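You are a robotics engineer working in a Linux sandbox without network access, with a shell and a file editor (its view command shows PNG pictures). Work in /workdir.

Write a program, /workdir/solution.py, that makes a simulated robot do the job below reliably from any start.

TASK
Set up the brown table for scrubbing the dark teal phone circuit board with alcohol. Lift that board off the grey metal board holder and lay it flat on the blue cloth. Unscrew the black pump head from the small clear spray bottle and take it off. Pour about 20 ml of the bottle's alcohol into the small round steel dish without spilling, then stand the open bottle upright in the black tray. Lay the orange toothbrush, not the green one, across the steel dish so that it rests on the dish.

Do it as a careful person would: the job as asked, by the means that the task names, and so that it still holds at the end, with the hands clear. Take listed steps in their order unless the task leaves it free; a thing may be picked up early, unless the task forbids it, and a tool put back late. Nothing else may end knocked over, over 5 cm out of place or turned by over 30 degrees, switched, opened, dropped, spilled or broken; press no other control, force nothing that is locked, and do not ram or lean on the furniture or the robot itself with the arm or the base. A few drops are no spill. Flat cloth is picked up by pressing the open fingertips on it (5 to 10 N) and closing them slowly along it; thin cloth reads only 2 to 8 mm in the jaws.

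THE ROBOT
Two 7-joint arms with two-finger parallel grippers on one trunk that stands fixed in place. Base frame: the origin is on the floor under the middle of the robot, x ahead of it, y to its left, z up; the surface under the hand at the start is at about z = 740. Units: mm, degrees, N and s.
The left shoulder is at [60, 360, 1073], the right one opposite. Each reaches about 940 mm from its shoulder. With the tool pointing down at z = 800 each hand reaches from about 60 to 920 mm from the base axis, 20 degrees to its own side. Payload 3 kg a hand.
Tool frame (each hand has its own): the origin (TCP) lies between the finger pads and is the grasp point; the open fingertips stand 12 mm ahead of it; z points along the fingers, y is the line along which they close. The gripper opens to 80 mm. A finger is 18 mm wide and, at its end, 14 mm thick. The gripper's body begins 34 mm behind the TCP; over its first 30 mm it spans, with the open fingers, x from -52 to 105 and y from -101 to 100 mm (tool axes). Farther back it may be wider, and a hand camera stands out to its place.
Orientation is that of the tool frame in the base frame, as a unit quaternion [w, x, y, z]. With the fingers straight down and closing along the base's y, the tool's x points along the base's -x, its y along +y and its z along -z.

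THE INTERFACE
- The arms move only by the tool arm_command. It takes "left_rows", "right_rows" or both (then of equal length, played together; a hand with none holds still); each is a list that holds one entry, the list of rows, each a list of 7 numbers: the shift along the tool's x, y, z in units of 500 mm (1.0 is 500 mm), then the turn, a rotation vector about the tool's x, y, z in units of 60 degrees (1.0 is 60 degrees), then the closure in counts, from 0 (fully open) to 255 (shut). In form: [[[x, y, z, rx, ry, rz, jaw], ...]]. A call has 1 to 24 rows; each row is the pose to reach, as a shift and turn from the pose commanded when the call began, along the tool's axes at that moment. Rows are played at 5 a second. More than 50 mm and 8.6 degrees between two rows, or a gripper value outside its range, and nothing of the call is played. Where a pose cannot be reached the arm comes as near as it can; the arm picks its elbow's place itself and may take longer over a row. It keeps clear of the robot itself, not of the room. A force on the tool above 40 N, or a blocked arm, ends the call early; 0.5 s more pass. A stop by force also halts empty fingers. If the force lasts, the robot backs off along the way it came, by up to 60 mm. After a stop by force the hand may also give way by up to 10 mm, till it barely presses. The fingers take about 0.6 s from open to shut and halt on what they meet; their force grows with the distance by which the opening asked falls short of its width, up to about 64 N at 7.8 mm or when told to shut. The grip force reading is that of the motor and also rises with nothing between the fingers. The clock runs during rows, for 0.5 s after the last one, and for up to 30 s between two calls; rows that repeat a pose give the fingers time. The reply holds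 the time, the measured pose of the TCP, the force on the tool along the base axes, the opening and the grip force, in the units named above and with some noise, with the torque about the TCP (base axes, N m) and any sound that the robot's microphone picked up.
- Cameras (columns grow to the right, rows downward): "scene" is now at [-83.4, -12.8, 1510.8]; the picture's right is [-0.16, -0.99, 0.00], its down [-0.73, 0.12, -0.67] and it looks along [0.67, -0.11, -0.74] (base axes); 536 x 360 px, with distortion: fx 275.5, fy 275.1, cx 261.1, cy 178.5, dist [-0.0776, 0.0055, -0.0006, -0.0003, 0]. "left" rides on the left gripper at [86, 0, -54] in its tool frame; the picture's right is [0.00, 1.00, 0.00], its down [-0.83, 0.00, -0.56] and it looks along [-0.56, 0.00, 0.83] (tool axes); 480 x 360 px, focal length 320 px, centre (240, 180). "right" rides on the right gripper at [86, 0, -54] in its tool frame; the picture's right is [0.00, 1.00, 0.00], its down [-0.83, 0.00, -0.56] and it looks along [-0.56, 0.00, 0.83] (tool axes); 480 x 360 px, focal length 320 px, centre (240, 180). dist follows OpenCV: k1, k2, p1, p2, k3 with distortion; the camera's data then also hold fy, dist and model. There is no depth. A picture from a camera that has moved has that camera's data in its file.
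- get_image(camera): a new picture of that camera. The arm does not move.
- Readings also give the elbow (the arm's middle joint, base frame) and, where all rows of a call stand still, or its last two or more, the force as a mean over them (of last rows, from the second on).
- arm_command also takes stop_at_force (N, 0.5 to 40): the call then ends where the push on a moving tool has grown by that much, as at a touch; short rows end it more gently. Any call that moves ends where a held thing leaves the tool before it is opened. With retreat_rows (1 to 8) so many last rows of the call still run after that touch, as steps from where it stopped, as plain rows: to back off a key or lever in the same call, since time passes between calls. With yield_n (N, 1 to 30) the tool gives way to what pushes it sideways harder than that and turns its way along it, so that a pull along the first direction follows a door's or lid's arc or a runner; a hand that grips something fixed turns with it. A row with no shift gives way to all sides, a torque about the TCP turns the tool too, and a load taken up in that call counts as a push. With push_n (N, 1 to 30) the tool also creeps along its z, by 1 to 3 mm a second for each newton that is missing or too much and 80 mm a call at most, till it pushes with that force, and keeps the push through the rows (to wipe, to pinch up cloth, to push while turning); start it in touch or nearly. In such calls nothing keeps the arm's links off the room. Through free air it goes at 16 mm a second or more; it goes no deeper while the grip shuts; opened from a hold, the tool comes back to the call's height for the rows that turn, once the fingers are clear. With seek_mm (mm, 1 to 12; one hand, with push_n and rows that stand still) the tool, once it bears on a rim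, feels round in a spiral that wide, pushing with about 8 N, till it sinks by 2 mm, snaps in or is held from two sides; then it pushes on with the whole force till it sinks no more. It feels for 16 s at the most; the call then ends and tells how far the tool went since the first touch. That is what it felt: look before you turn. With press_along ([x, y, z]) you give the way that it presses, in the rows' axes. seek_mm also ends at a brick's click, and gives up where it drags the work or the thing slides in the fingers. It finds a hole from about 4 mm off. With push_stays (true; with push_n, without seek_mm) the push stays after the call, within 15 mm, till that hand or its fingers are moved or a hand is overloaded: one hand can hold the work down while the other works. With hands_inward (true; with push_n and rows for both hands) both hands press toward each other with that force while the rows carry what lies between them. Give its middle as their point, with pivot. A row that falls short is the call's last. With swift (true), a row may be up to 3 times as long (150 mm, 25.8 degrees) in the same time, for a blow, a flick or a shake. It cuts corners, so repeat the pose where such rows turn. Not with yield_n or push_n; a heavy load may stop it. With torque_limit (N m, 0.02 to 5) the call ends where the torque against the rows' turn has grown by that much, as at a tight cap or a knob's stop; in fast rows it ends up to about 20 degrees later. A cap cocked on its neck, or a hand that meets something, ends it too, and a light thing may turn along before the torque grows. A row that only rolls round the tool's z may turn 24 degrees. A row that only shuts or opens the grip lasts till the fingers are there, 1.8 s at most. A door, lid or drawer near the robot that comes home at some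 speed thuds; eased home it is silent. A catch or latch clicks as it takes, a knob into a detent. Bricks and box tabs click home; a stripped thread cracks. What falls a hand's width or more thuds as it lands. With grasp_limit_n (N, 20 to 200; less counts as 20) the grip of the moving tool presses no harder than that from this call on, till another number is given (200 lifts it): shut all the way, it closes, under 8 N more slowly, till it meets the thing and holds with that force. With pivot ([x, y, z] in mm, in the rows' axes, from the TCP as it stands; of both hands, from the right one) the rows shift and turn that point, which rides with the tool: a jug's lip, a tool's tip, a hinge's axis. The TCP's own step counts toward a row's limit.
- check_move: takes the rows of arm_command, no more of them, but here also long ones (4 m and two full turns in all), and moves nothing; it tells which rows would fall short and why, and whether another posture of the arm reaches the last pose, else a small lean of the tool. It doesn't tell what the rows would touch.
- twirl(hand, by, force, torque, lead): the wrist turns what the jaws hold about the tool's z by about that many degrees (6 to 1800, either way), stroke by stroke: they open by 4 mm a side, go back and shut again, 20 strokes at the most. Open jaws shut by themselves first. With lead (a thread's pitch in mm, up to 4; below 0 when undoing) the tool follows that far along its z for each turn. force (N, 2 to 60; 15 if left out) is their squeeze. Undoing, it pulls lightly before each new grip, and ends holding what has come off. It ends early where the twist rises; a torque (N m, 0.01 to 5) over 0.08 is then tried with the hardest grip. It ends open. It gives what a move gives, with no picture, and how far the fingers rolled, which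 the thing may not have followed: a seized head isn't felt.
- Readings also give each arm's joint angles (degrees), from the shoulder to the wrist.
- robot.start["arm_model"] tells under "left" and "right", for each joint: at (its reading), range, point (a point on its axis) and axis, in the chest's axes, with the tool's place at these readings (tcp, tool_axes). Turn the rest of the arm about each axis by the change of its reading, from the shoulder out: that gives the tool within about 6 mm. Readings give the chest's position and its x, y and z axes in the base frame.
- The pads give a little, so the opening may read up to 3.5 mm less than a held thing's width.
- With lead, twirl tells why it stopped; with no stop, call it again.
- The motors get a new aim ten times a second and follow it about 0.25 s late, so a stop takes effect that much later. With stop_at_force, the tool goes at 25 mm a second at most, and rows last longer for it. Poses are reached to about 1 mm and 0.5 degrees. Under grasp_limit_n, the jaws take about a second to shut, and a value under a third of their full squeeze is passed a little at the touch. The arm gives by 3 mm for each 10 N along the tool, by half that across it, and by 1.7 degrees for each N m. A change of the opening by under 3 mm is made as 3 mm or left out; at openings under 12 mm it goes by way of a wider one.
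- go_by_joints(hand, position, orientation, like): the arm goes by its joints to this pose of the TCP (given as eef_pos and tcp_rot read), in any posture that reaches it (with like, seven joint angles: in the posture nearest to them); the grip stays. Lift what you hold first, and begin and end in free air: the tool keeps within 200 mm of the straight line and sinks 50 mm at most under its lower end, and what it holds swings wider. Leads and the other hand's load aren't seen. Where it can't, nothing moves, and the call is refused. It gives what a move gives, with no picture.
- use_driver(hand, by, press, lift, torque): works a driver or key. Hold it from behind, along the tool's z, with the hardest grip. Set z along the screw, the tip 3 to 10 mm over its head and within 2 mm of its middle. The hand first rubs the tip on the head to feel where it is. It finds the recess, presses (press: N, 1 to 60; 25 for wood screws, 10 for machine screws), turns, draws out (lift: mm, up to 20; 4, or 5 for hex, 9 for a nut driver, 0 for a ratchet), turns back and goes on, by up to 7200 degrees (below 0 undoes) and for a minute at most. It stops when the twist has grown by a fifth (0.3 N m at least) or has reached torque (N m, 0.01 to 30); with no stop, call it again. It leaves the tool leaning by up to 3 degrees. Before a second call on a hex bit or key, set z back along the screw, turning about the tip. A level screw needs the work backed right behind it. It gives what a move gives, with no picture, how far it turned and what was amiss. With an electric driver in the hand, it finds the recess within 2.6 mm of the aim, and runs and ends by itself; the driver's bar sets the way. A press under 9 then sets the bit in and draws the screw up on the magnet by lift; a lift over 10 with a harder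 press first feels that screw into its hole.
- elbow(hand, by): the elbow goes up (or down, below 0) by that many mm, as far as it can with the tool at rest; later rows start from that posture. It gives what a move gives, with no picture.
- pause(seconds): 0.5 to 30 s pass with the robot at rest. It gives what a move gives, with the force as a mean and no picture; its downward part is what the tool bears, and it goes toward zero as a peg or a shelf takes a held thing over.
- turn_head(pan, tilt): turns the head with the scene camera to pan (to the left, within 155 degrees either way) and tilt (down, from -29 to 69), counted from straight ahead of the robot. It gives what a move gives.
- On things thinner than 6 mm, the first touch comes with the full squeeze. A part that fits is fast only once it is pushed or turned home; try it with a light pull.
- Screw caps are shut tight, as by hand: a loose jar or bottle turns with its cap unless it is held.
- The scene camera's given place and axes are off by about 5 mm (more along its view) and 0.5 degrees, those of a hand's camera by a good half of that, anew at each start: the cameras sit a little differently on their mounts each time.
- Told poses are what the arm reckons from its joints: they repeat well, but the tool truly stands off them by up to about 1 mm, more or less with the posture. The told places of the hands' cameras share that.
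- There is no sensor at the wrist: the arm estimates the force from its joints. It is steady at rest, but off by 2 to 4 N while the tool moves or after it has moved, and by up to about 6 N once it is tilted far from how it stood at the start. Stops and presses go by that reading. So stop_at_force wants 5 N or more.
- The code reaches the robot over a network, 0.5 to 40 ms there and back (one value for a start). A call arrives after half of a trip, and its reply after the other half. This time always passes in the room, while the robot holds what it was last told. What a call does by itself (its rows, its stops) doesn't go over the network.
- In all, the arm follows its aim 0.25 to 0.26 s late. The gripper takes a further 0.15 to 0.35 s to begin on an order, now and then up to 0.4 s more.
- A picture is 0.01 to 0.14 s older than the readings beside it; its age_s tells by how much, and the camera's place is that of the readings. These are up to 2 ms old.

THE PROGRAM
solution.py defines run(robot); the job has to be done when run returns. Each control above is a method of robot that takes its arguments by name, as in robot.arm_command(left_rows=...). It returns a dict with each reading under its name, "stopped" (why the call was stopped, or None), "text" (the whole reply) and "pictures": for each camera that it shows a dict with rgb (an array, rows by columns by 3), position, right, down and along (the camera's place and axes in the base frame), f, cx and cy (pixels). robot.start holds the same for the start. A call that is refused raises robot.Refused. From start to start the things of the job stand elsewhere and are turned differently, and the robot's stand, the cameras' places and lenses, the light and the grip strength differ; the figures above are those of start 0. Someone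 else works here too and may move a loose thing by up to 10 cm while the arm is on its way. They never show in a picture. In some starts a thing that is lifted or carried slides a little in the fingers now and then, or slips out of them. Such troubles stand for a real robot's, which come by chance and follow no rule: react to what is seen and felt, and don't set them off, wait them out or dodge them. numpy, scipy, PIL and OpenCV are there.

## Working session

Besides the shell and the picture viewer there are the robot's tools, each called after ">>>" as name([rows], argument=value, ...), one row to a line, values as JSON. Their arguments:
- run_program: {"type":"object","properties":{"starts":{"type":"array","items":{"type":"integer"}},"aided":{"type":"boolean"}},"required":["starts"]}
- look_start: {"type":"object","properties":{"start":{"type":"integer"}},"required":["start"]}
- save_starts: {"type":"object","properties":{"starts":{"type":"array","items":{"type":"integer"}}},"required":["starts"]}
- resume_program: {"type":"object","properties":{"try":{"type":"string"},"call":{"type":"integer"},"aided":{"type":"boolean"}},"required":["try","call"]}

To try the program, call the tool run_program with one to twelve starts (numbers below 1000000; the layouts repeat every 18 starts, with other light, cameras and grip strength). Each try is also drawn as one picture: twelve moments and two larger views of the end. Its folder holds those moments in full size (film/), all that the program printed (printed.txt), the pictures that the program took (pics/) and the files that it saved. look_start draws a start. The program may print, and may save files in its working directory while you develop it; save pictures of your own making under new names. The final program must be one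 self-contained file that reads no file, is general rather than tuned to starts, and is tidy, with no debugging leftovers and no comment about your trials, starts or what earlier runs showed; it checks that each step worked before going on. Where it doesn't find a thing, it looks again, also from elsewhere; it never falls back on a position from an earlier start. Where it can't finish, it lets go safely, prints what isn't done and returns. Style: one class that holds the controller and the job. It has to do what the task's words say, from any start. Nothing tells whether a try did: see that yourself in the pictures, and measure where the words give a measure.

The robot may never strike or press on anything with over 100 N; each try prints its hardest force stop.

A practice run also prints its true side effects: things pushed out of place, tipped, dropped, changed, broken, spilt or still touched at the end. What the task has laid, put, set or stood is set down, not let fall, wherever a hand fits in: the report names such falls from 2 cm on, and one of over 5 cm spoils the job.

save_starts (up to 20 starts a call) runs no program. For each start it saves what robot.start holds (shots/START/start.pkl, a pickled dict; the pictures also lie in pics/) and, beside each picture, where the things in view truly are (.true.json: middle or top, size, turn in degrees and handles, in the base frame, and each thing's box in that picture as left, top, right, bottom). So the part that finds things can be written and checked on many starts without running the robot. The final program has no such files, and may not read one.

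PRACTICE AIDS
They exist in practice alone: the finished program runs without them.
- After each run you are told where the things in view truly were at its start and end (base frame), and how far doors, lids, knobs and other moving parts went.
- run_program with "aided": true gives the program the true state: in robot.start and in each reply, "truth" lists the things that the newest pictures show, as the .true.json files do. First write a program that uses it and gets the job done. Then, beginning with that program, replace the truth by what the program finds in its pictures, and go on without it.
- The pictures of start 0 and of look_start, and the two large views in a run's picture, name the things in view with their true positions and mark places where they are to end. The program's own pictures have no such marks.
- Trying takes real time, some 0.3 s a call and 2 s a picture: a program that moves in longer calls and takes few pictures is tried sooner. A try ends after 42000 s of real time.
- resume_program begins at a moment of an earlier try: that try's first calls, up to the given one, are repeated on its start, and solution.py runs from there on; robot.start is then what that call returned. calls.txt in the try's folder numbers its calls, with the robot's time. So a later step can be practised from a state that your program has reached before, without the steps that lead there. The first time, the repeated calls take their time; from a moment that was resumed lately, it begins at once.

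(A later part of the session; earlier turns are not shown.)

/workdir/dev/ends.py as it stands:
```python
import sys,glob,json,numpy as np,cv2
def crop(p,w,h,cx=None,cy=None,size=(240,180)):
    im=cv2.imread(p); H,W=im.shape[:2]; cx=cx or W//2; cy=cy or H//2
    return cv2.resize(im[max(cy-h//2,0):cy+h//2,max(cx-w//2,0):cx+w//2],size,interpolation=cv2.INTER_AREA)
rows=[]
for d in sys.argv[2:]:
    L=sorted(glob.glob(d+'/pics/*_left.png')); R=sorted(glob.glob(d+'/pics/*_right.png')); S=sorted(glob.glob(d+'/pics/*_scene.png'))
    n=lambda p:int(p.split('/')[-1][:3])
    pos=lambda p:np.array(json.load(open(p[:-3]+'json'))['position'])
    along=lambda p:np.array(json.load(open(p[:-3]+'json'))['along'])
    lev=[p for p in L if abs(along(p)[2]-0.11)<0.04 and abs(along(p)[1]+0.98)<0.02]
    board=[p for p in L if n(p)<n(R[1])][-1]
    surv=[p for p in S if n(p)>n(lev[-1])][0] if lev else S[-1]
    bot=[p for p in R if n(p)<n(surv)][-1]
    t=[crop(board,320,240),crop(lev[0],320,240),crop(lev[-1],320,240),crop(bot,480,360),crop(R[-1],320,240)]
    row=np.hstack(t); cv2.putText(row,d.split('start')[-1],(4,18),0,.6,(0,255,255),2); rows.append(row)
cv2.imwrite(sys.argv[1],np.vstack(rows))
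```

>>> run_program(starts=[106,107,108,109,110,111,112,113,114,115,116,117])

```text
start 106: the program ran to its end; ended at 335 s after 186 calls; force stops 0; side effects: none; picture: runs/042_start106/film.png
truly, at the start (base frame, mm): phone mainboard middle [583.0, 250.0, 766.0], turned -90.0 degrees; microfibre cloth middle [803.0, -52.0, 743.0], its own corners [[705.0, 41.0, 743.0], [709.0, -145.0, 743.0], [895.0, -142.0, 743.0], [891.0, 43.0, 743.0]], 100% lying open; small spray bottle middle [562.0, -100.0, 792.0], turned -90.0 degrees; steel parts dish middle [543.0, 105.0, 749.0], turned 89.0 degrees; black board tray top [790.0, -279.0, 744.0], turned 29.0 degrees; toothbrush middle [541.0, -410.0, 748.0], turned 70.0 degrees; chip clamp lever middle [531.0, 233.0, 757.0], turned to 0.0 degrees (shut 0.0, open 80.0); right holder jaw middle [583.0, 221.0, 757.0], slid to 0.0 (shut -4.0, open 16.0); spray pump head middle [562.0, -100.0, 800.0], turned -90.0 degrees; circuit board holder middle [563.0, 250.0, 752.0], turned -90.0 degrees; chip clamp slider middle [535.0, 295.0, 757.0], slid to 0.0 (shut 0.0, open 20.0); left holder jaw middle [583.0, 279.0, 757.0], slid to 0.0 (shut -4.0, open 16.0); holder screw knob middle [583.0, 293.0, 751.0], turned to 0.0 degrees (shut -480.0, open 1920.0); cleaner lid middle [859.0, -540.0, 856.0], turned to -0.0 degrees (shut 0.0, open 105.0); board tray middle [790.0, -279.0, 747.0], turned 29.0 degrees; flat precision screwdriver middle [856.0, 94.0, 746.0], turned 14.0 degrees
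truly, at the end (base frame, mm): phone mainboard middle [794.0, -52.0, 747.0], turned -59.0 degrees; microfibre cloth middle [802.0, -53.0, 743.0], its own corners [[705.0, 39.0, 743.0], [708.0, -145.0, 743.0], [894.0, -141.0, 743.0], [890.0, 43.0, 743.0]], 100% lying open; small spray bottle middle [791.0, -281.0, 796.0], turned -78.0 degrees; steel parts dish middle [543.0, 105.0, 749.0], turned 88.0 degrees; black board tray top [790.0, -279.0, 744.0], turned 29.0 degrees; toothbrush middle [540.0, 105.0, 761.0], turned 150.0 degrees; chip clamp slider middle [535.0, 295.0, 757.0], slid to 0.0 (shut 0.0, open 20.0); holder screw knob middle [583.0, 293.0, 751.0], turned to -0.0 degrees (shut -480.0, open 1920.0); left holder jaw middle [583.0, 279.0, 757.0], slid to -0.0 (shut -4.0, open 16.0); spray pump head middle [573.0, -267.0, 752.0], turned -120.0 degrees; spray button middle [517.0, -234.0, 752.0], slid to -0.0 (shut 0.0, open 4.0)
truly, parts that move: chip clamp lever turns from 0 (shut) to 80 (open) degrees: 0 at the start, 0 to 0 on the way, 0 at the end; right holder jaw slides from -4 (shut) to 16 (open) mm: 0 at the start, 0 to 0 on the way, -0 at the end; chip clamp slider slides from 0 (shut) to 20 (open) mm: 0 at the start, 0 to 0 on the way, 0 at the end; left holder jaw slides from -4 (shut) to 16 (open) mm: 0 at the start, 0 to 0 on the way, -0 at the end; holder screw knob turns from -480 (shut) to 1920 (open) degrees: 0 at the start, 0 to 0 on the way, -0 at the end; cleaner lid turns from 0 (shut) to 105 (open) degrees: -0 at the start, -0 to -0 on the way, -0 at the end; spray button slides from 0 (shut) to 4 (open) mm: -0 at the start, -0 to -0 on the way, -0 at the end; cleaner start button slides from 0 (shut) to 2 (open) mm: -0 at the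 start, -0 to -0 on the way, -0 at the end
About 21 ml are poured.
Done.

start 107: the program ran to its end; ended at 317 s after 184 calls; force stops 0; side effects: none; picture: runs/042_start107/film.png
truly, at the start (base frame, mm): phone mainboard middle [621.0, 253.0, 766.0], turned -90.0 degrees; microfibre cloth middle [803.0, -2.0, 743.0], its own corners [[705.0, 91.0, 743.0], [709.0, -95.0, 743.0], [895.0, -92.0, 743.0], [891.0, 93.0, 743.0]], 100% lying open; small spray bottle middle [600.0, -97.0, 792.0], turned -90.0 degrees; steel parts dish middle [616.0, -1.0, 749.0], turned -60.0 degrees; black board tray top [640.0, -360.0, 744.0], turned -150.0 degrees; toothbrush middle [528.0, -170.0, 748.0], turned 177.0 degrees; board tray middle [640.0, -360.0, 747.0], turned -150.0 degrees; right holder jaw middle [621.0, 224.0, 757.0], slid to 0.0 (shut -4.0, open 16.0); chip clamp lever middle [569.0, 236.0, 757.0], turned to 0.0 degrees (shut 0.0, open 80.0); spray pump head middle [600.0, -97.0, 800.0], turned -90.0 degrees; circuit board holder middle [601.0, 253.0, 752.0], turned -90.0 degrees; left holder jaw middle [621.0, 282.0, 757.0], slid to 0.0 (shut -4.0, open 16.0); chip clamp slider middle [573.0, 298.0, 757.0], slid to 0.0 (shut 0.0, open 20.0); holder screw knob middle [621.0, 296.0, 751.0], turned to 0.0 degrees (shut -480.0, open 1920.0); cleaner lid middle [859.0, -490.0, 856.0], turned to -0.0 degrees (shut 0.0, open 105.0); cleaner start button middle [792.0, -551.0, 780.0], slid to -0.0 (shut 0.0, open 2.0)
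truly, at the end (base frame, mm): phone mainboard middle [803.0, -5.0, 747.0], turned -59.0 degrees; microfibre cloth middle [803.0, -2.0, 743.0], its own corners [[706.0, 90.0, 743.0], [708.0, -95.0, 743.0], [894.0, -91.0, 743.0], [891.0, 93.0, 743.0]], 100% lying open; small spray bottle middle [641.0, -359.0, 796.0], turned -80.0 degrees; steel parts dish middle [615.0, 0.0, 749.0], turned -58.0 degrees; black board tray top [640.0, -360.0, 744.0], turned -150.0 degrees; toothbrush middle [604.0, 9.0, 761.0], turned 150.0 degrees
truly, parts that move: right holder jaw slides from -4 (shut) to 16 (open) mm: 0 at the start, 0 to 0 on the way, -0 at the end; chip clamp lever turns from 0 (shut) to 80 (open) degrees: 0 at the start, 0 to 0 on the way, 0 at the end; left holder jaw slides from -4 (shut) to 16 (open) mm: 0 at the start, 0 to 0 on the way, -0 at the end; chip clamp slider slides from 0 (shut) to 20 (open) mm: 0 at the start, 0 to 0 on the way, 0 at the end; holder screw knob turns from -480 (shut) to 1920 (open) degrees: 0 at the start, 0 to 0 on the way, -0 at the end; cleaner lid turns from 0 (shut) to 105 (open) degrees: -0 at the start, -0 to -0 on the way, -0 at the end; cleaner start button slides from 0 (shut) to 2 (open) mm: -0 at the start, -0 to -0 on the way, -0 at the end; spray button slides from 0 (shut) to 4 (open) mm: -0 at the start, -0 to -0 on the way, -0 at the end
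About 22 ml are poured.
Done.

start 108: the program ran to its end; ended at 329 s after 186 calls; force stops 0; side effects: none; picture: runs/042_start108/film.png
truly, at the start (base frame, mm): phone mainboard middle [549.0, 350.0, 766.0], turned -90.0 degrees; microfibre cloth middle [703.0, 48.0, 743.0], its own corners [[605.0, 141.0, 743.0], [609.0, -45.0, 743.0], [795.0, -42.0, 743.0], [791.0, 143.0, 743.0]], 100% lying open; small spray bottle middle [528.0, 0.0, 792.0], turned -90.0 degrees; steel parts dish middle [447.0, 62.0, 749.0], turned -167.0 degrees; black board tray top [694.0, -191.0, 744.0], turned -112.0 degrees; toothbrush middle [438.0, -250.0, 748.0], turned -76.0 degrees; spray pump head middle [528.0, 0.0, 800.0], turned -90.0 degrees; board tray middle [694.0, -191.0, 747.0], turned -112.0 degrees; right holder jaw middle [549.0, 321.0, 757.0], slid to 0.0 (shut -4.0, open 16.0); chip clamp lever middle [497.0, 333.0, 757.0], turned to 0.0 degrees (shut 0.0, open 80.0); cleaner lid middle [759.0, -440.0, 856.0], turned to -0.0 degrees (shut 0.0, open 105.0); circuit board holder middle [529.0, 350.0, 752.0], turned -90.0 degrees; left holder jaw middle [549.0, 379.0, 757.0], slid to 0.0 (shut -4.0, open 16.0); chip clamp slider middle [501.0, 395.0, 757.0], slid to 0.0 (shut 0.0, open 20.0); holder screw knob middle [549.0, 393.0, 751.0], turned to 0.0 degrees (shut -480.0, open 1920.0); ultrasonic cleaner middle [760.0, -440.0, 796.0], turned -90.0 degrees
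truly, at the end (base frame, mm): phone mainboard middle [707.0, 47.0, 747.0], turned -60.0 degrees; microfibre cloth middle [704.0, 49.0, 743.0], its own corners [[608.0, 140.0, 743.0], [609.0, -43.0, 743.0], [793.0, -40.0, 743.0], [793.0, 145.0, 743.0]], 100% lying open; small spray bottle middle [695.0, -192.0, 796.0], turned -99.0 degrees; steel parts dish middle [447.0, 61.0, 749.0], turned -167.0 degrees; black board tray top [694.0, -191.0, 744.0], turned -112.0 degrees; toothbrush middle [449.0, 58.0, 761.0], turned -75.0 degrees; spray button middle [518.0, -401.0, 753.0], slid to -0.0 (shut 0.0, open 4.0); spray pump head middle [582.0, -403.0, 753.0], turned -91.0 degrees; left holder jaw middle [554.0, 378.0, 757.0], slid to -0.0 (shut -4.0, open 16.0); holder screw knob middle [554.0, 392.0, 751.0], turned to -0.0 degrees (shut -480.0, open 1920.0); circuit board holder middle [533.0, 349.0, 752.0], turned -90.0 degrees; right holder jaw middle [554.0, 320.0, 757.0], slid to -0.0 (shut -4.0, open 16.0); cleaner start button middle [693.0, -501.0, 780.0], slid to -0.0 (shut 0.0, open 2.0); cleaner lid middle [759.0, -440.0, 856.0], turned to -0.0 degrees (shut 0.0, open 105.0)
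truly, parts that move: right holder jaw slides from -4 (shut) to 16 (open) mm: 0 at the start, 0 to 0 on the way, -0 at the end; chip clamp lever turns from 0 (shut) to 80 (open) degrees: 0 at the start, 0 to 0 on the way, 0 at the end; cleaner lid turns from 0 (shut) to 105 (open) degrees: -0 at the start, -0 to -0 on the way, -0 at the end; left holder jaw slides from -4 (shut) to 16 (open) mm: 0 at the start, 0 to 0 on the way, -0 at the end; chip clamp slider slides from 0 (shut) to 20 (open) mm: 0 at the start, 0 to 0 on the way, 0 at the end; holder screw knob turns from -480 (shut) to 1920 (open) degrees: 0 at the start, 0 to 0 on the way, -0 at the end; cleaner start button slides from 0 (shut) to 2 (open) mm: -0 at the start, -0 to -0 on the way, -0 at the end; spray button slides from 0 (shut) to 4 (open) mm: -0 at the start, -0 to -0 on the way, -0 at the end
About 23 ml are poured.
Done.

start 109: the program ran to its end; ended at 321 s after 184 calls; force stops 0; side effects: none; picture: runs/042_start109/film.png
truly, at the start (base frame, mm): phone mainboard middle [621.0, 221.0, 766.0], turned -90.0 degrees; microfibre cloth middle [803.0, -52.0, 743.0], its own corners [[705.0, 41.0, 743.0], [709.0, -145.0, 743.0], [895.0, -142.0, 743.0], [891.0, 43.0, 743.0]], 100% lying open; small spray bottle middle [600.0, -129.0, 792.0], turned -90.0 degrees; steel parts dish middle [620.0, 79.0, 749.0], turned 16.0 degrees; black board tray top [651.0, -495.0, 744.0], turned 29.0 degrees; toothbrush middle [702.0, -288.0, 748.0], turned 52.0 degrees; board tray middle [651.0, -495.0, 747.0], turned 29.0 degrees; right holder jaw middle [621.0, 192.0, 757.0], slid to 0.0 (shut -4.0, open 16.0); chip clamp lever middle [569.0, 204.0, 757.0], turned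 to 0.0 degrees (shut 0.0, open 80.0); left holder jaw middle [621.0, 250.0, 757.0], slid to 0.0 (shut -4.0, open 16.0); spray pump head middle [600.0, -129.0, 800.0], turned -90.0 degrees; circuit board holder middle [601.0, 221.0, 752.0], turned -90.0 degrees; chip clamp slider middle [573.0, 266.0, 757.0], slid to 0.0 (shut 0.0, open 20.0); holder screw knob middle [621.0, 264.0, 751.0], turned to 0.0 degrees (shut -480.0, open 1920.0); cleaner lid middle [859.0, -540.0, 856.0], turned to -0.0 degrees (shut 0.0, open 105.0); cleaner start button middle [792.0, -601.0, 780.0], slid to -0.0 (shut 0.0, open 2.0)
truly, at the end (base frame, mm): phone mainboard middle [792.0, -40.0, 747.0], turned -60.0 degrees; microfibre cloth middle [803.0, -51.0, 743.0], its own corners [[707.0, 40.0, 743.0], [708.0, -144.0, 743.0], [893.0, -140.0, 743.0], [892.0, 44.0, 743.0]], 100% lying open; small spray bottle middle [649.0, -494.0, 796.0], turned -106.0 degrees; steel parts dish middle [621.0, 80.0, 749.0], turned 15.0 degrees; black board tray top [651.0, -495.0, 744.0], turned 29.0 degrees; toothbrush middle [621.0, 80.0, 761.0], turned 30.0 degrees; spray button middle [523.0, -275.0, 752.0], slid to -0.0 (shut 0.0, open 4.0); board tray middle [651.0, -495.0, 747.0], turned 29.0 degrees; spray pump head middle [580.0, -243.0, 752.0], turned -61.0 degrees
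truly, parts that move: right holder jaw slides from -4 (shut) to 16 (open) mm: 0 at the start, 0 to 0 on the way, -0 at the end; chip clamp lever turns from 0 (shut) to 80 (open) degrees: 0 at the start, 0 to 0 on the way, 0 at the end; left holder jaw slides from -4 (shut) to 16 (open) mm: 0 at the start, 0 to 0 on the way, 0 at the end; chip clamp slider slides from 0 (shut) to 20 (open) mm: 0 at the start, 0 to 0 on the way, 0 at the end; holder screw knob turns from -480 (shut) to 1920 (open) degrees: 0 at the start, 0 to 0 on the way, -0 at the end; cleaner lid turns from 0 (shut) to 105 (open) degrees: -0 at the start, -0 to -0 on the way, -0 at the end; cleaner start button slides from 0 (shut) to 2 (open) mm: -0 at the start, -0 to -0 on the way, -0 at the end; spray button slides from 0 (shut) to 4 (open) mm: -0 at the start, -0 to -0 on the way, -0 at the end
About 21 ml are poured.
Done.

start 110: the program ran to its end; ended at 322 s after 184 calls; force stops 0; side effects: none; picture: runs/042_start110/film.png
truly, at the start (base frame, mm): phone mainboard middle [605.0, 250.0, 766.0], turned -90.0 degrees; microfibre cloth middle [753.0, -52.0, 743.0], its own corners [[655.0, 41.0, 743.0], [659.0, -145.0, 743.0], [845.0, -142.0, 743.0], [841.0, 43.0, 743.0]], 100% lying open; small spray bottle middle [584.0, -100.0, 792.0], turned -90.0 degrees; steel parts dish middle [420.0, 161.0, 749.0], turned -44.0 degrees; black board tray top [896.0, -299.0, 744.0], turned -174.0 degrees; toothbrush middle [429.0, -263.0, 748.0], turned -160.0 degrees; spray pump head middle [584.0, -100.0, 800.0], turned -90.0 degrees; right holder jaw middle [605.0, 221.0, 757.0], slid to 0.0 (shut -4.0, open 16.0); left holder jaw middle [605.0, 279.0, 757.0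], slid to 0.0 (shut -4.0, open 16.0); holder screw knob middle [605.0, 293.0, 751.0], turned to 0.0 degrees (shut -480.0, open 1920.0); circuit board holder middle [585.0, 250.0, 752.0], turned -90.0 degrees; chip clamp slider middle [557.0, 295.0, 757.0], slid to 0.0 (shut 0.0, open 20.0); cleaner lid middle [809.0, -540.0, 856.0], turned to -0.0 degrees (shut 0.0, open 105.0); cotton swab middle [776.0, 268.0, 742.0], turned -96.0 degrees; cotton swab middle [738.0, 329.0, 742.0], turned -138.0 degrees; cross precision screwdriver middle [821.0, 140.0, 746.0], turned -6.0 degrees
truly, at the end (base frame, mm): phone mainboard middle [755.0, -53.0, 747.0], turned -60.0 degrees; microfibre cloth middle [753.0, -52.0, 743.0], its own corners [[656.0, 40.0, 743.0], [659.0, -145.0, 743.0], [844.0, -141.0, 743.0], [841.0, 44.0, 743.0]], 100% lying open; small spray bottle middle [896.0, -298.0, 796.0], turned -131.0 degrees; steel parts dish middle [420.0, 160.0, 749.0], turned -44.0 degrees; black board tray top [896.0, -299.0, 744.0], turned -174.0 degrees; toothbrush middle [416.0, 153.0, 761.0], turned -105.0 degrees
truly, parts that move: right holder jaw slides from -4 (shut) to 16 (open) mm: 0 at the start, 0 to 0 on the way, -0 at the end; left holder jaw slides from -4 (shut) to 16 (open) mm: 0 at the start, 0 to 0 on the way, -0 at the end; holder screw knob turns from -480 (shut) to 1920 (open) degrees: 0 at the start, 0 to 0 on the way, -0 at the end; chip clamp slider slides from 0 (shut) to 20 (open) mm: 0 at the start, 0 to 0 on the way, 0 at the end; cleaner lid turns from 0 (shut) to 105 (open) degrees: -0 at the start, -0 to -0 on the way, -0 at the end; cleaner start button slides from 0 (shut) to 2 (open) mm: -0 at the start, -0 to -0 on the way, -0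 at the end; chip clamp lever turns from 0 (shut) to 80 (open) degrees: 0 at the start, 0 to 0 on the way, 0 at the end; spray button slides from 0 (shut) to 4 (open) mm: -0 at the start, -0 to -0 on the way, -0 at the end
About 21 ml are poured.
Done.

start 111: the program ran to its end; ended at 385 s after 229 calls; force stops 0; side effects: none; picture: runs/042_start111/film.png
truly, at the start (base frame, mm): phone mainboard middle [602.0, 300.0, 766.0], turned -90.0 degrees; microfibre cloth middle [753.0, -2.0, 743.0], its own corners [[655.0, 91.0, 743.0], [659.0, -95.0, 743.0], [845.0, -92.0, 743.0], [841.0, 93.0, 743.0]], 100% lying open; small spray bottle middle [581.0, -50.0, 792.0], turned -90.0 degrees; steel parts dish middle [489.0, 145.0, 749.0], turned 89.0 degrees; black board tray top [949.0, -224.0, 744.0], turned 64.0 degrees; toothbrush middle [471.0, -257.0, 748.0], turned -110.0 degrees; spray button middle [581.0, -50.0, 865.0], slid to -0.0 (shut 0.0, open 4.0); spray pump head middle [581.0, -50.0, 800.0], turned -90.0 degrees; chip clamp lever middle [550.0, 283.0, 757.0], turned to 0.0 degrees (shut 0.0, open 80.0); chip clamp slider middle [554.0, 345.0, 757.0], slid to 0.0 (shut 0.0, open 20.0); right holder jaw middle [602.0, 271.0, 757.0], slid to 0.0 (shut -4.0, open 16.0); circuit board holder middle [582.0, 300.0, 752.0], turned -90.0 degrees; left holder jaw middle [602.0, 329.0, 757.0], slid to 0.0 (shut -4.0, open 16.0); holder screw knob middle [602.0, 343.0, 751.0], turned to 0.0 degrees (shut -480.0, open 1920.0); cotton swab middle [738.0, 379.0, 742.0], turned -138.0 degrees; cotton swab middle [776.0, 318.0, 742.0], turned -96.0 degrees
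truly, at the end (base frame, mm): phone mainboard middle [754.0, -4.0, 747.0], turned -29.0 degrees; microfibre cloth middle [753.0, -1.0, 743.0], its own corners [[656.0, 90.0, 743.0], [659.0, -95.0, 743.0], [843.0, -90.0, 743.0], [841.0, 95.0, 743.0]], 100% lying open; small spray bottle middle [915.0, -231.0, 796.0], turned -132.0 degrees; steel parts dish middle [488.0, 144.0, 749.0], turned 90.0 degrees; black board tray top [949.0, -224.0, 744.0], turned 64.0 degrees; toothbrush middle [479.0, 138.0, 761.0], turned -149.0 degrees; holder screw knob middle [602.0, 343.0, 751.0], turned to -0.0 degrees (shut -480.0, open 1920.0); left holder jaw middle [602.0, 329.0, 757.0], slid to -0.0 (shut -4.0, open 16.0); circuit board holder middle [582.0, 300.0, 752.0], turned -90.0 degrees
truly, parts that move: spray button slides from 0 (shut) to 4 (open) mm: -0 at the start, -0 to -0 on the way, -0 at the end; chip clamp lever turns from 0 (shut) to 80 (open) degrees: 0 at the start, 0 to 0 on the way, 0 at the end; chip clamp slider slides from 0 (shut) to 20 (open) mm: 0 at the start, 0 to 0 on the way, 0 at the end; right holder jaw slides from -4 (shut) to 16 (open) mm: 0 at the start, 0 to 0 on the way, -0 at the end; left holder jaw slides from -4 (shut) to 16 (open) mm: 0 at the start, 0 to 0 on the way, -0 at the end; holder screw knob turns from -480 (shut) to 1920 (open) degrees: 0 at the start, 0 to 0 on the way, -0 at the end; cleaner lid turns from 0 (shut) to 105 (open) degrees: -0 at the start, -0 to -0 on the way, -0 at the end; stencil tin lid turns from 0 (shut) to 110 (open) degrees: -0 at the start, -0 to -0 on the way, -0 at the end
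About 21 ml are poured.
Trouble: the toothbrush had to be moved to a free place to be taken by its middle.
Done.

start 112: the program ran to its end; ended at 320 s after 186 calls; force stops 0; side effects: none; picture: runs/042_start112/film.png
truly, at the start (base frame, mm): phone mainboard middle [636.0, 250.0, 766.0], turned -90.0 degrees; microfibre cloth middle [803.0, -52.0, 743.0], its own corners [[705.0, 41.0, 743.0], [709.0, -145.0, 743.0], [895.0, -142.0, 743.0], [891.0, 43.0, 743.0]], 100% lying open; small spray bottle middle [615.0, -100.0, 792.0], turned -90.0 degrees; steel parts dish middle [486.0, -112.0, 749.0], turned 62.0 degrees; black board tray top [892.0, -281.0, 744.0], turned 29.0 degrees; toothbrush middle [607.0, -413.0, 748.0], turned -156.0 degrees; spray button middle [615.0, -100.0, 865.0], slid to -0.0 (shut 0.0, open 4.0); spray pump head middle [615.0, -100.0, 800.0], turned -90.0 degrees; chip clamp lever middle [584.0, 233.0, 757.0], turned to 0.0 degrees (shut 0.0, open 80.0); right holder jaw middle [636.0, 221.0, 757.0], slid to 0.0 (shut -4.0, open 16.0); circuit board holder middle [616.0, 250.0, 752.0], turned -90.0 degrees; chip clamp slider middle [588.0, 295.0, 757.0], slid to 0.0 (shut 0.0, open 20.0); left holder jaw middle [636.0, 279.0, 757.0], slid to 0.0 (shut -4.0, open 16.0); holder screw knob middle [636.0, 293.0, 751.0], turned to 0.0 degrees (shut -480.0, open 1920.0); cleaner lid middle [859.0, -540.0, 856.0], turned to -0.0 degrees (shut 0.0, open 105.0); cleaner start button middle [792.0, -601.0, 780.0], slid to -0.0 (shut 0.0, open 2.0)
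truly, at the end (base frame, mm): phone mainboard middle [781.0, -53.0, 747.0], turned -59.0 degrees; microfibre cloth middle [802.0, -52.0, 743.0], its own corners [[705.0, 40.0, 743.0], [708.0, -145.0, 743.0], [894.0, -142.0, 743.0], [891.0, 43.0, 743.0]], 100% lying open; small spray bottle middle [891.0, -285.0, 796.0], turned -108.0 degrees; steel parts dish middle [486.0, -112.0, 749.0], turned 63.0 degrees; black board tray top [892.0, -281.0, 744.0], turned 29.0 degrees; toothbrush middle [481.0, -103.0, 761.0], turned 120.0 degrees; chip clamp slider middle [588.0, 295.0, 757.0], slid to 0.0 (shut 0.0, open 20.0)
truly, parts that move: spray button slides from 0 (shut) to 4 (open) mm: -0 at the start, -0 to -0 on the way, -0 at the end; chip clamp lever turns from 0 (shut) to 80 (open) degrees: 0 at the start, 0 to 0 on the way, 0 at the end; right holder jaw slides from -4 (shut) to 16 (open) mm: 0 at the start, 0 to 0 on the way, 0 at the end; chip clamp slider slides from 0 (shut) to 20 (open) mm: 0 at the start, 0 to 0 on the way, 0 at the end; left holder jaw slides from -4 (shut) to 16 (open) mm: 0 at the start, 0 to 0 on the way, 0 at the end; holder screw knob turns from -480 (shut) to 1920 (open) degrees: 0 at the start, 0 to 0 on the way, -0 at the end; cleaner lid turns from 0 (shut) to 105 (open) degrees: -0 at the start, -0 to -0 on the way, -0 at the end; cleaner start button slides from 0 (shut) to 2 (open) mm: -0 at the start, -0 to -0 on the way, -0 at the end
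About 20 ml are poured.
Done.

start 113: the program ran to its end; ended at 322 s after 187 calls; force stops 0; side effects: none; picture: runs/042_start113/film.png
truly, at the start (base frame, mm): phone mainboard middle [571.0, 289.0, 766.0], turned -90.0 degrees; microfibre cloth middle [753.0, 48.0, 743.0], its own corners [[655.0, 141.0, 743.0], [659.0, -45.0, 743.0], [845.0, -42.0, 743.0], [841.0, 143.0, 743.0]], 100% lying open; small spray bottle middle [550.0, -61.0, 792.0], turned -90.0 degrees; steel parts dish middle [400.0, 93.0, 749.0], turned 84.0 degrees; black board tray top [933.0, -184.0, 744.0], turned -157.0 degrees; toothbrush middle [504.0, -201.0, 748.0], turned -167.0 degrees; right holder jaw middle [571.0, 260.0, 757.0], slid to 0.0 (shut -4.0, open 16.0); chip clamp lever middle [519.0, 272.0, 757.0], turned to 0.0 degrees (shut 0.0, open 80.0); left holder jaw middle [571.0, 318.0, 757.0], slid to 0.0 (shut -4.0, open 16.0); circuit board holder middle [551.0, 289.0, 752.0], turned -90.0 degrees; chip clamp slider middle [523.0, 334.0, 757.0], slid to 0.0 (shut 0.0, open 20.0); holder screw knob middle [571.0, 332.0, 751.0], turned to 0.0 degrees (shut -480.0, open 1920.0); spray button middle [550.0, -61.0, 865.0], slid to -0.0 (shut 0.0, open 4.0); spray pump head middle [550.0, -61.0, 800.0], turned -90.0 degrees; flat precision screwdriver middle [806.0, 194.0, 746.0], turned 14.0 degrees; cross precision screwdriver middle [821.0, 240.0, 746.0], turned -6.0 degrees
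truly, at the end (base frame, mm): phone mainboard middle [753.0, 45.0, 747.0], turned -149.0 degrees; microfibre cloth middle [752.0, 48.0, 743.0], its own corners [[655.0, 142.0, 743.0], [660.0, -43.0, 743.0], [844.0, -42.0, 743.0], [840.0, 143.0, 743.0]], 100% lying open; small spray bottle middle [893.0, -169.0, 796.0], turned -115.0 degrees; steel parts dish middle [400.0, 93.0, 749.0], turned 85.0 degrees; black board tray top [933.0, -184.0, 744.0], turned -157.0 degrees; toothbrush middle [400.0, 81.0, 761.0], turned -90.0 degrees; holder screw knob middle [571.0, 332.0, 751.0], turned to 0.0 degrees (shut -480.0, open 1920.0); left holder jaw middle [571.0, 318.0, 757.0], slid to 0.0 (shut -4.0, open 16.0); circuit board holder middle [551.0, 289.0, 752.0], turned -90.0 degrees
truly, parts that move: right holder jaw slides from -4 (shut) to 16 (open) mm: 0 at the start, 0 to 0 on the way, -0 at the end; chip clamp lever turns from 0 (shut) to 80 (open) degrees: 0 at the start, 0 to 0 on the way, 0 at the end; left holder jaw slides from -4 (shut) to 16 (open) mm: 0 at the start, 0 to 0 on the way, 0 at the end; chip clamp slider slides from 0 (shut) to 20 (open) mm: 0 at the start, 0 to 0 on the way, 0 at the end; holder screw knob turns from -480 (shut) to 1920 (open) degrees: 0 at the start, 0 to 0 on the way, 0 at the end; spray button slides from 0 (shut) to 4 (open) mm: -0 at the start, -0 to -0 on the way, -0 at the end; cleaner lid turns from 0 (shut) to 105 (open) degrees: -0 at the start, -0 to -0 on the way, -0 at the end; cleaner start button slides from 0 (shut) to 2 (open) mm: -0 at the start, -0 to -0 on the way, -0 at the end
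About 18 ml are poured.
Done.

start 114: the program ran to its end; ended at 330 s after 185 calls; force stops 0; side effects: none; picture: runs/042_start114/film.png
truly, at the start (base frame, mm): phone mainboard middle [525.0, 300.0, 766.0], turned -90.0 degrees; microfibre cloth middle [753.0, -2.0, 743.0], its own corners [[655.0, 91.0, 743.0], [659.0, -95.0, 743.0], [845.0, -92.0, 743.0], [841.0, 93.0, 743.0]], 100% lying open; small spray bottle middle [504.0, -50.0, 792.0], turned -90.0 degrees; steel parts dish middle [516.0, 164.0, 749.0], turned 123.0 degrees; black board tray top [842.0, -221.0, 744.0], turned 80.0 degrees; toothbrush middle [517.0, -180.0, 748.0], turned 102.0 degrees; spray button middle [504.0, -50.0, 865.0], slid to -0.0 (shut 0.0, open 4.0); right holder jaw middle [525.0, 271.0, 757.0], slid to 0.0 (shut -4.0, open 16.0); spray pump head middle [504.0, -50.0, 800.0], turned -90.0 degrees; left holder jaw middle [525.0, 329.0, 757.0], slid to 0.0 (shut -4.0, open 16.0); circuit board holder middle [505.0, 300.0, 752.0], turned -90.0 degrees; holder screw knob middle [525.0, 343.0, 751.0], turned to 0.0 degrees (shut -480.0, open 1920.0); chip clamp slider middle [477.0, 345.0, 757.0], slid to 0.0 (shut 0.0, open 20.0); flat precision screwdriver middle [806.0, 144.0, 746.0], turned 14.0 degrees; cross precision screwdriver middle [821.0, 190.0, 746.0], turned -6.0 degrees; cotton swab middle [776.0, 318.0, 742.0], turned -96.0 degrees
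truly, at the end (base frame, mm): phone mainboard middle [757.0, -4.0, 747.0], turned -59.0 degrees; microfibre cloth middle [753.0, -2.0, 743.0], its own corners [[656.0, 90.0, 743.0], [659.0, -95.0, 743.0], [845.0, -91.0, 743.0], [842.0, 94.0, 743.0]], 100% lying open; small spray bottle middle [844.0, -222.0, 796.0], turned -87.0 degrees; steel parts dish middle [516.0, 164.0, 749.0], turned 124.0 degrees; black board tray top [842.0, -221.0, 744.0], turned 80.0 degrees; toothbrush middle [502.0, 170.0, 761.0], turned 165.0 degrees; chip clamp slider middle [477.0, 345.0, 757.0], slid to 0.0 (shut 0.0, open 20.0); holder screw knob middle [525.0, 343.0, 751.0], turned to 0.0 degrees (shut -480.0, open 1920.0); left holder jaw middle [525.0, 329.0, 757.0], slid to 0.0 (shut -4.0, open 16.0); circuit board holder middle [505.0, 300.0, 752.0], turned -90.0 degrees; right holder jaw middle [525.0, 271.0, 757.0], slid to -0.0 (shut -4.0, open 16.0); spray button middle [598.0, -339.0, 753.0], slid to -0.0 (shut 0.0, open 4.0); spray pump head middle [663.0, -339.0, 753.0], turned -90.0 degrees
truly, parts that move: spray button slides from 0 (shut) to 4 (open) mm: -0 at the start, -0 to -0 on the way, -0 at the end; right holder jaw slides from -4 (shut) to 16 (open) mm: 0 at the start, 0 to 0 on the way, -0 at the end; left holder jaw slides from -4 (shut) to 16 (open) mm: 0 at the start, 0 to 0 on the way, 0 at the end; holder screw knob turns from -480 (shut) to 1920 (open) degrees: 0 at the start, 0 to 0 on the way, 0 at the end; chip clamp slider slides from 0 (shut) to 20 (open) mm: 0 at the start, 0 to 0 on the way, 0 at the end; chip clamp lever turns from 0 (shut) to 80 (open) degrees: 0 at the start, 0 to 0 on the way, 0 at the end; cleaner lid turns from 0 (shut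) to 105 (open) degrees: -0 at the start, -0 to -0 on the way, -0 at the end; cleaner start button slides from 0 (shut) to 2 (open) mm: -0 at the start, -0 to -0 on the way, -0 at the end
About 20 ml are poured.
Done.

start 115: the program ran to its end; ended at 332 s after 195 calls; force stops 0; side effects: none; picture: runs/042_start115/film.png
truly, at the start (base frame, mm): phone mainboard middle [525.0, 300.0, 766.0], turned -90.0 degrees; microfibre cloth middle [753.0, -2.0, 743.0], its own corners [[655.0, 91.0, 743.0], [659.0, -95.0, 743.0], [845.0, -92.0, 743.0], [841.0, 93.0, 743.0]], 100% lying open; small spray bottle middle [504.0, -50.0, 792.0], turned -90.0 degrees; steel parts dish middle [640.0, 247.0, 749.0], turned 52.0 degrees; black board tray top [757.0, -193.0, 744.0], turned -90.0 degrees; toothbrush middle [595.0, -5.0, 748.0], turned 70.0 degrees; right holder jaw middle [525.0, 271.0, 757.0], slid to 0.0 (shut -4.0, open 16.0); chip clamp lever middle [473.0, 283.0, 757.0], turned to 0.0 degrees (shut 0.0, open 80.0); left holder jaw middle [525.0, 329.0, 757.0], slid to 0.0 (shut -4.0, open 16.0); circuit board holder middle [505.0, 300.0, 752.0], turned -90.0 degrees; chip clamp slider middle [477.0, 345.0, 757.0], slid to 0.0 (shut 0.0, open 20.0); holder screw knob middle [525.0, 343.0, 751.0], turned to 0.0 degrees (shut -480.0, open 1920.0); spray button middle [504.0, -50.0, 865.0], slid to -0.0 (shut 0.0, open 4.0); spray pump head middle [504.0, -50.0, 800.0], turned -90.0 degrees; board tray middle [757.0, -193.0, 747.0], turned -90.0 degrees; cotton swab middle [738.0, 379.0, 742.0], turned -138.0 degrees
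truly, at the end (base frame, mm): phone mainboard middle [756.0, -4.0, 747.0], turned -59.0 degrees; microfibre cloth middle [753.0, -2.0, 743.0], its own corners [[656.0, 90.0, 743.0], [659.0, -95.0, 743.0], [845.0, -91.0, 743.0], [842.0, 93.0, 743.0]], 100% lying open; small spray bottle middle [758.0, -190.0, 796.0], turned -74.0 degrees; steel parts dish middle [641.0, 248.0, 749.0], turned 52.0 degrees; black board tray top [757.0, -193.0, 744.0], turned -90.0 degrees; toothbrush middle [639.0, 247.0, 761.0], turned 90.0 degrees; chip clamp slider middle [477.0, 345.0, 757.0], slid to 0.0 (shut 0.0, open 20.0); holder screw knob middle [525.0, 343.0, 751.0], turned to 0.0 degrees (shut -480.0, open 1920.0); left holder jaw middle [525.0, 329.0, 757.0], slid to 0.0 (shut -4.0, open 16.0); circuit board holder middle [505.0, 300.0, 752.0], turned -90.0 degrees; right holder jaw middle [525.0, 271.0, 757.0], slid to -0.0 (shut -4.0, open 16.0)
truly, parts that move: right holder jaw slides from -4 (shut) to 16 (open) mm: 0 at the start, 0 to 0 on the way, -0 at the end; chip clamp lever turns from 0 (shut) to 80 (open) degrees: 0 at the start, 0 to 0 on the way, 0 at the end; left holder jaw slides from -4 (shut) to 16 (open) mm: 0 at the start, 0 to 0 on the way, 0 at the end; chip clamp slider slides from 0 (shut) to 20 (open) mm: 0 at the start, 0 to 0 on the way, 0 at the end; holder screw knob turns from -480 (shut) to 1920 (open) degrees: 0 at the start, 0 to 0 on the way, 0 at the end; spray button slides from 0 (shut) to 4 (open) mm: -0 at the start, -0 to -0 on the way, -0 at the end; cleaner lid turns from 0 (shut) to 105 (open) degrees: -0 at the start, -0 to -0 on the way, -0 at the end
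About 24 ml are poured.
Done.

start 116: the program ran to its end; ended at 319 s after 184 calls; force stops 0; side effects: none; picture: runs/042_start116/film.png
truly, at the start (base frame, mm): phone mainboard middle [532.0, 300.0, 766.0], turned -90.0 degrees; microfibre cloth middle [753.0, -2.0, 743.0], its own corners [[655.0, 91.0, 743.0], [659.0, -95.0, 743.0], [845.0, -92.0, 743.0], [841.0, 93.0, 743.0]], 100% lying open; small spray bottle middle [511.0, -50.0, 792.0], turned -90.0 degrees; steel parts dish middle [523.0, 73.0, 749.0], turned -29.0 degrees; black board tray top [556.0, -290.0, 744.0], turned -108.0 degrees; toothbrush middle [621.0, -28.0, 748.0], turned -100.0 degrees; right holder jaw middle [532.0, 271.0, 757.0], slid to 0.0 (shut -4.0, open 16.0); left holder jaw middle [532.0, 329.0, 757.0], slid to 0.0 (shut -4.0, open 16.0); circuit board holder middle [512.0, 300.0, 752.0], turned -90.0 degrees; cross precision screwdriver middle [821.0, 190.0, 746.0], turned -6.0 degrees; flat precision screwdriver middle [806.0, 144.0, 746.0], turned 14.0 degrees; cotton swab middle [776.0, 318.0, 742.0], turned -96.0 degrees; spray pump head middle [511.0, -50.0, 800.0], turned -90.0 degrees; cotton swab middle [738.0, 379.0, 742.0], turned -138.0 degrees; board tray middle [556.0, -290.0, 747.0], turned -108.0 degrees; cotton swab middle [812.0, 350.0, 742.0], turned -66.0 degrees
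truly, at the end (base frame, mm): phone mainboard middle [755.0, -1.0, 747.0], turned -58.0 degrees; microfibre cloth middle [752.0, -2.0, 743.0], its own corners [[655.0, 90.0, 743.0], [658.0, -95.0, 743.0], [844.0, -91.0, 743.0], [841.0, 93.0, 743.0]], 100% lying open; small spray bottle middle [556.0, -290.0, 796.0], turned -93.0 degrees; steel parts dish middle [523.0, 72.0, 749.0], turned -30.0 degrees; black board tray top [556.0, -290.0, 744.0], turned -108.0 degrees; toothbrush middle [523.0, 60.0, 761.0], turned -90.0 degrees; holder screw knob middle [532.0, 343.0, 751.0], turned to -0.0 degrees (shut -480.0, open 1920.0); left holder jaw middle [532.0, 329.0, 757.0], slid to -0.0 (shut -4.0, open 16.0); circuit board holder middle [512.0, 300.0, 752.0], turned -90.0 degrees; right holder jaw middle [532.0, 271.0, 757.0], slid to -0.0 (shut -4.0, open 16.0); board tray middle [556.0, -290.0, 747.0], turned -108.0 degrees
truly, parts that move: right holder jaw slides from -4 (shut) to 16 (open) mm: 0 at the start, 0 to 0 on the way, -0 at the end; left holder jaw slides from -4 (shut) to 16 (open) mm: 0 at the start, 0 to 0 on the way, -0 at the end; cleaner lid turns from 0 (shut) to 105 (open) degrees: -0 at the start, -0 to -0 on the way, -0 at the end; holder screw knob turns from -480 (shut) to 1920 (open) degrees: 0 at the start, 0 to 0 on the way, -0 at the end; chip clamp lever turns from 0 (shut) to 80 (open) degrees: 0 at the start, 0 to 0 on the way, 0 at the end; chip clamp slider slides from 0 (shut) to 20 (open) mm: 0 at the start, 0 to 0 on the way, 0 at the end; cleaner start button slides from 0 (shut) to 2 (open) mm: -0 at the start, -0 to -0 on the way, -0 at the end; spray button slides from 0 (shut) to 4 (open) mm: -0 at the start, -0 to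 -0 on the way, -0 at the end
About 21 ml are poured.
Done.

start 117: the program ran to its end; ended at 377 s after 227 calls; force stops 0; side effects: none; picture: runs/042_start117/film.png
truly, at the start (base frame, mm): phone mainboard middle [521.0, 246.0, 766.0], turned -90.0 degrees; microfibre cloth middle [703.0, -2.0, 743.0], its own corners [[605.0, 91.0, 743.0], [609.0, -95.0, 743.0], [795.0, -92.0, 743.0], [791.0, 93.0, 743.0]], 100% lying open; small spray bottle middle [500.0, -104.0, 792.0], turned -90.0 degrees; steel parts dish middle [427.0, 0.0, 749.0], turned -36.0 degrees; black board tray top [511.0, -405.0, 744.0], turned 35.0 degrees; toothbrush middle [333.0, -344.0, 748.0], turned 75.0 degrees; cross precision screwdriver middle [771.0, 190.0, 746.0], turned -6.0 degrees; flat precision screwdriver middle [756.0, 144.0, 746.0], turned 14.0 degrees; spray button middle [500.0, -104.0, 865.0], slid to -0.0 (shut 0.0, open 4.0); right holder jaw middle [521.0, 217.0, 757.0], slid to 0.0 (shut -4.0, open 16.0); left holder jaw middle [521.0, 275.0, 757.0], slid to 0.0 (shut -4.0, open 16.0); spray pump head middle [500.0, -104.0, 800.0], turned -90.0 degrees; cotton swab middle [726.0, 318.0, 742.0], turned -96.0 degrees; board tray middle [511.0, -405.0, 747.0], turned 35.0 degrees; holder screw knob middle [521.0, 289.0, 751.0], turned to 0.0 degrees (shut -480.0, open 1920.0); circuit board holder middle [501.0, 246.0, 752.0], turned -90.0 degrees
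truly, at the end (base frame, mm): phone mainboard middle [705.0, -3.0, 747.0], turned -60.0 degrees; microfibre cloth middle [704.0, -1.0, 743.0], its own corners [[608.0, 89.0, 743.0], [609.0, -92.0, 743.0], [793.0, -90.0, 743.0], [793.0, 95.0, 743.0]], 100% lying open; small spray bottle middle [512.0, -404.0, 796.0], turned -101.0 degrees; steel parts dish middle [428.0, -1.0, 749.0], turned -37.0 degrees; black board tray top [511.0, -405.0, 744.0], turned 35.0 degrees; toothbrush middle [431.0, -4.0, 761.0], turned -45.0 degrees; board tray middle [511.0, -405.0, 747.0], turned 35.0 degrees; chip clamp slider middle [473.0, 291.0, 757.0], slid to 0.0 (shut 0.0, open 20.0); holder screw knob middle [521.0, 289.0, 751.0], turned to -0.0 degrees (shut -480.0, open 1920.0); left holder jaw middle [521.0, 275.0, 757.0], slid to -0.0 (shut -4.0, open 16.0); cleaner lid middle [759.0, -490.0, 856.0], turned to -0.0 degrees (shut 0.0, open 105.0); circuit board holder middle [501.0, 246.0, 752.0], turned -90.0 degrees; cleaner start button middle [692.0, -551.0, 780.0], slid to -0.0 (shut 0.0, open 2.0)
truly, parts that move: spray button slides from 0 (shut) to 4 (open) mm: -0 at the start, -0 to -0 on the way, -0 at the end; right holder jaw slides from -4 (shut) to 16 (open) mm: 0 at the start, 0 to 0 on the way, 0 at the end; left holder jaw slides from -4 (shut) to 16 (open) mm: 0 at the start, 0 to 0 on the way, -0 at the end; holder screw knob turns from -480 (shut) to 1920 (open) degrees: 0 at the start, 0 to 0 on the way, -0 at the end; cleaner lid turns from 0 (shut) to 105 (open) degrees: -0 at the start, -0 to -0 on the way, -0 at the end; cleaner start button slides from 0 (shut) to 2 (open) mm: -0 at the start, -0 to -0 on the way, -0 at the end; chip clamp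 slider slides from 0 (shut) to 20 (open) mm: 0 at the start, 0 to 0 on the way, 0 at the end; chip clamp lever turns from 0 (shut) to 80 (open) degrees: 0 at the start, 0 to 0 on the way, 0 at the end
About 21 ml are poured.
Trouble: the toothbrush had to be moved to a free place to be taken by its middle.
Done.
```

```bash
cd /workdir; cmp dev/job.py solution.py && cmp solution.py runs/042_start117/solution.py && echo "solution.py is the version that was tried"; sed -i 's/crop(R\[-1\],320,240)/crop(R[-1],400,300)/' dev/ends.py; python dev/ends.py pics/ends_b.png runs/042_start10[6-9] runs/042_start11[01]; python dev/ends.py pics/ends_c.png runs/042_start11[2-7]
```

```text
solution.py is the version that was tried
```

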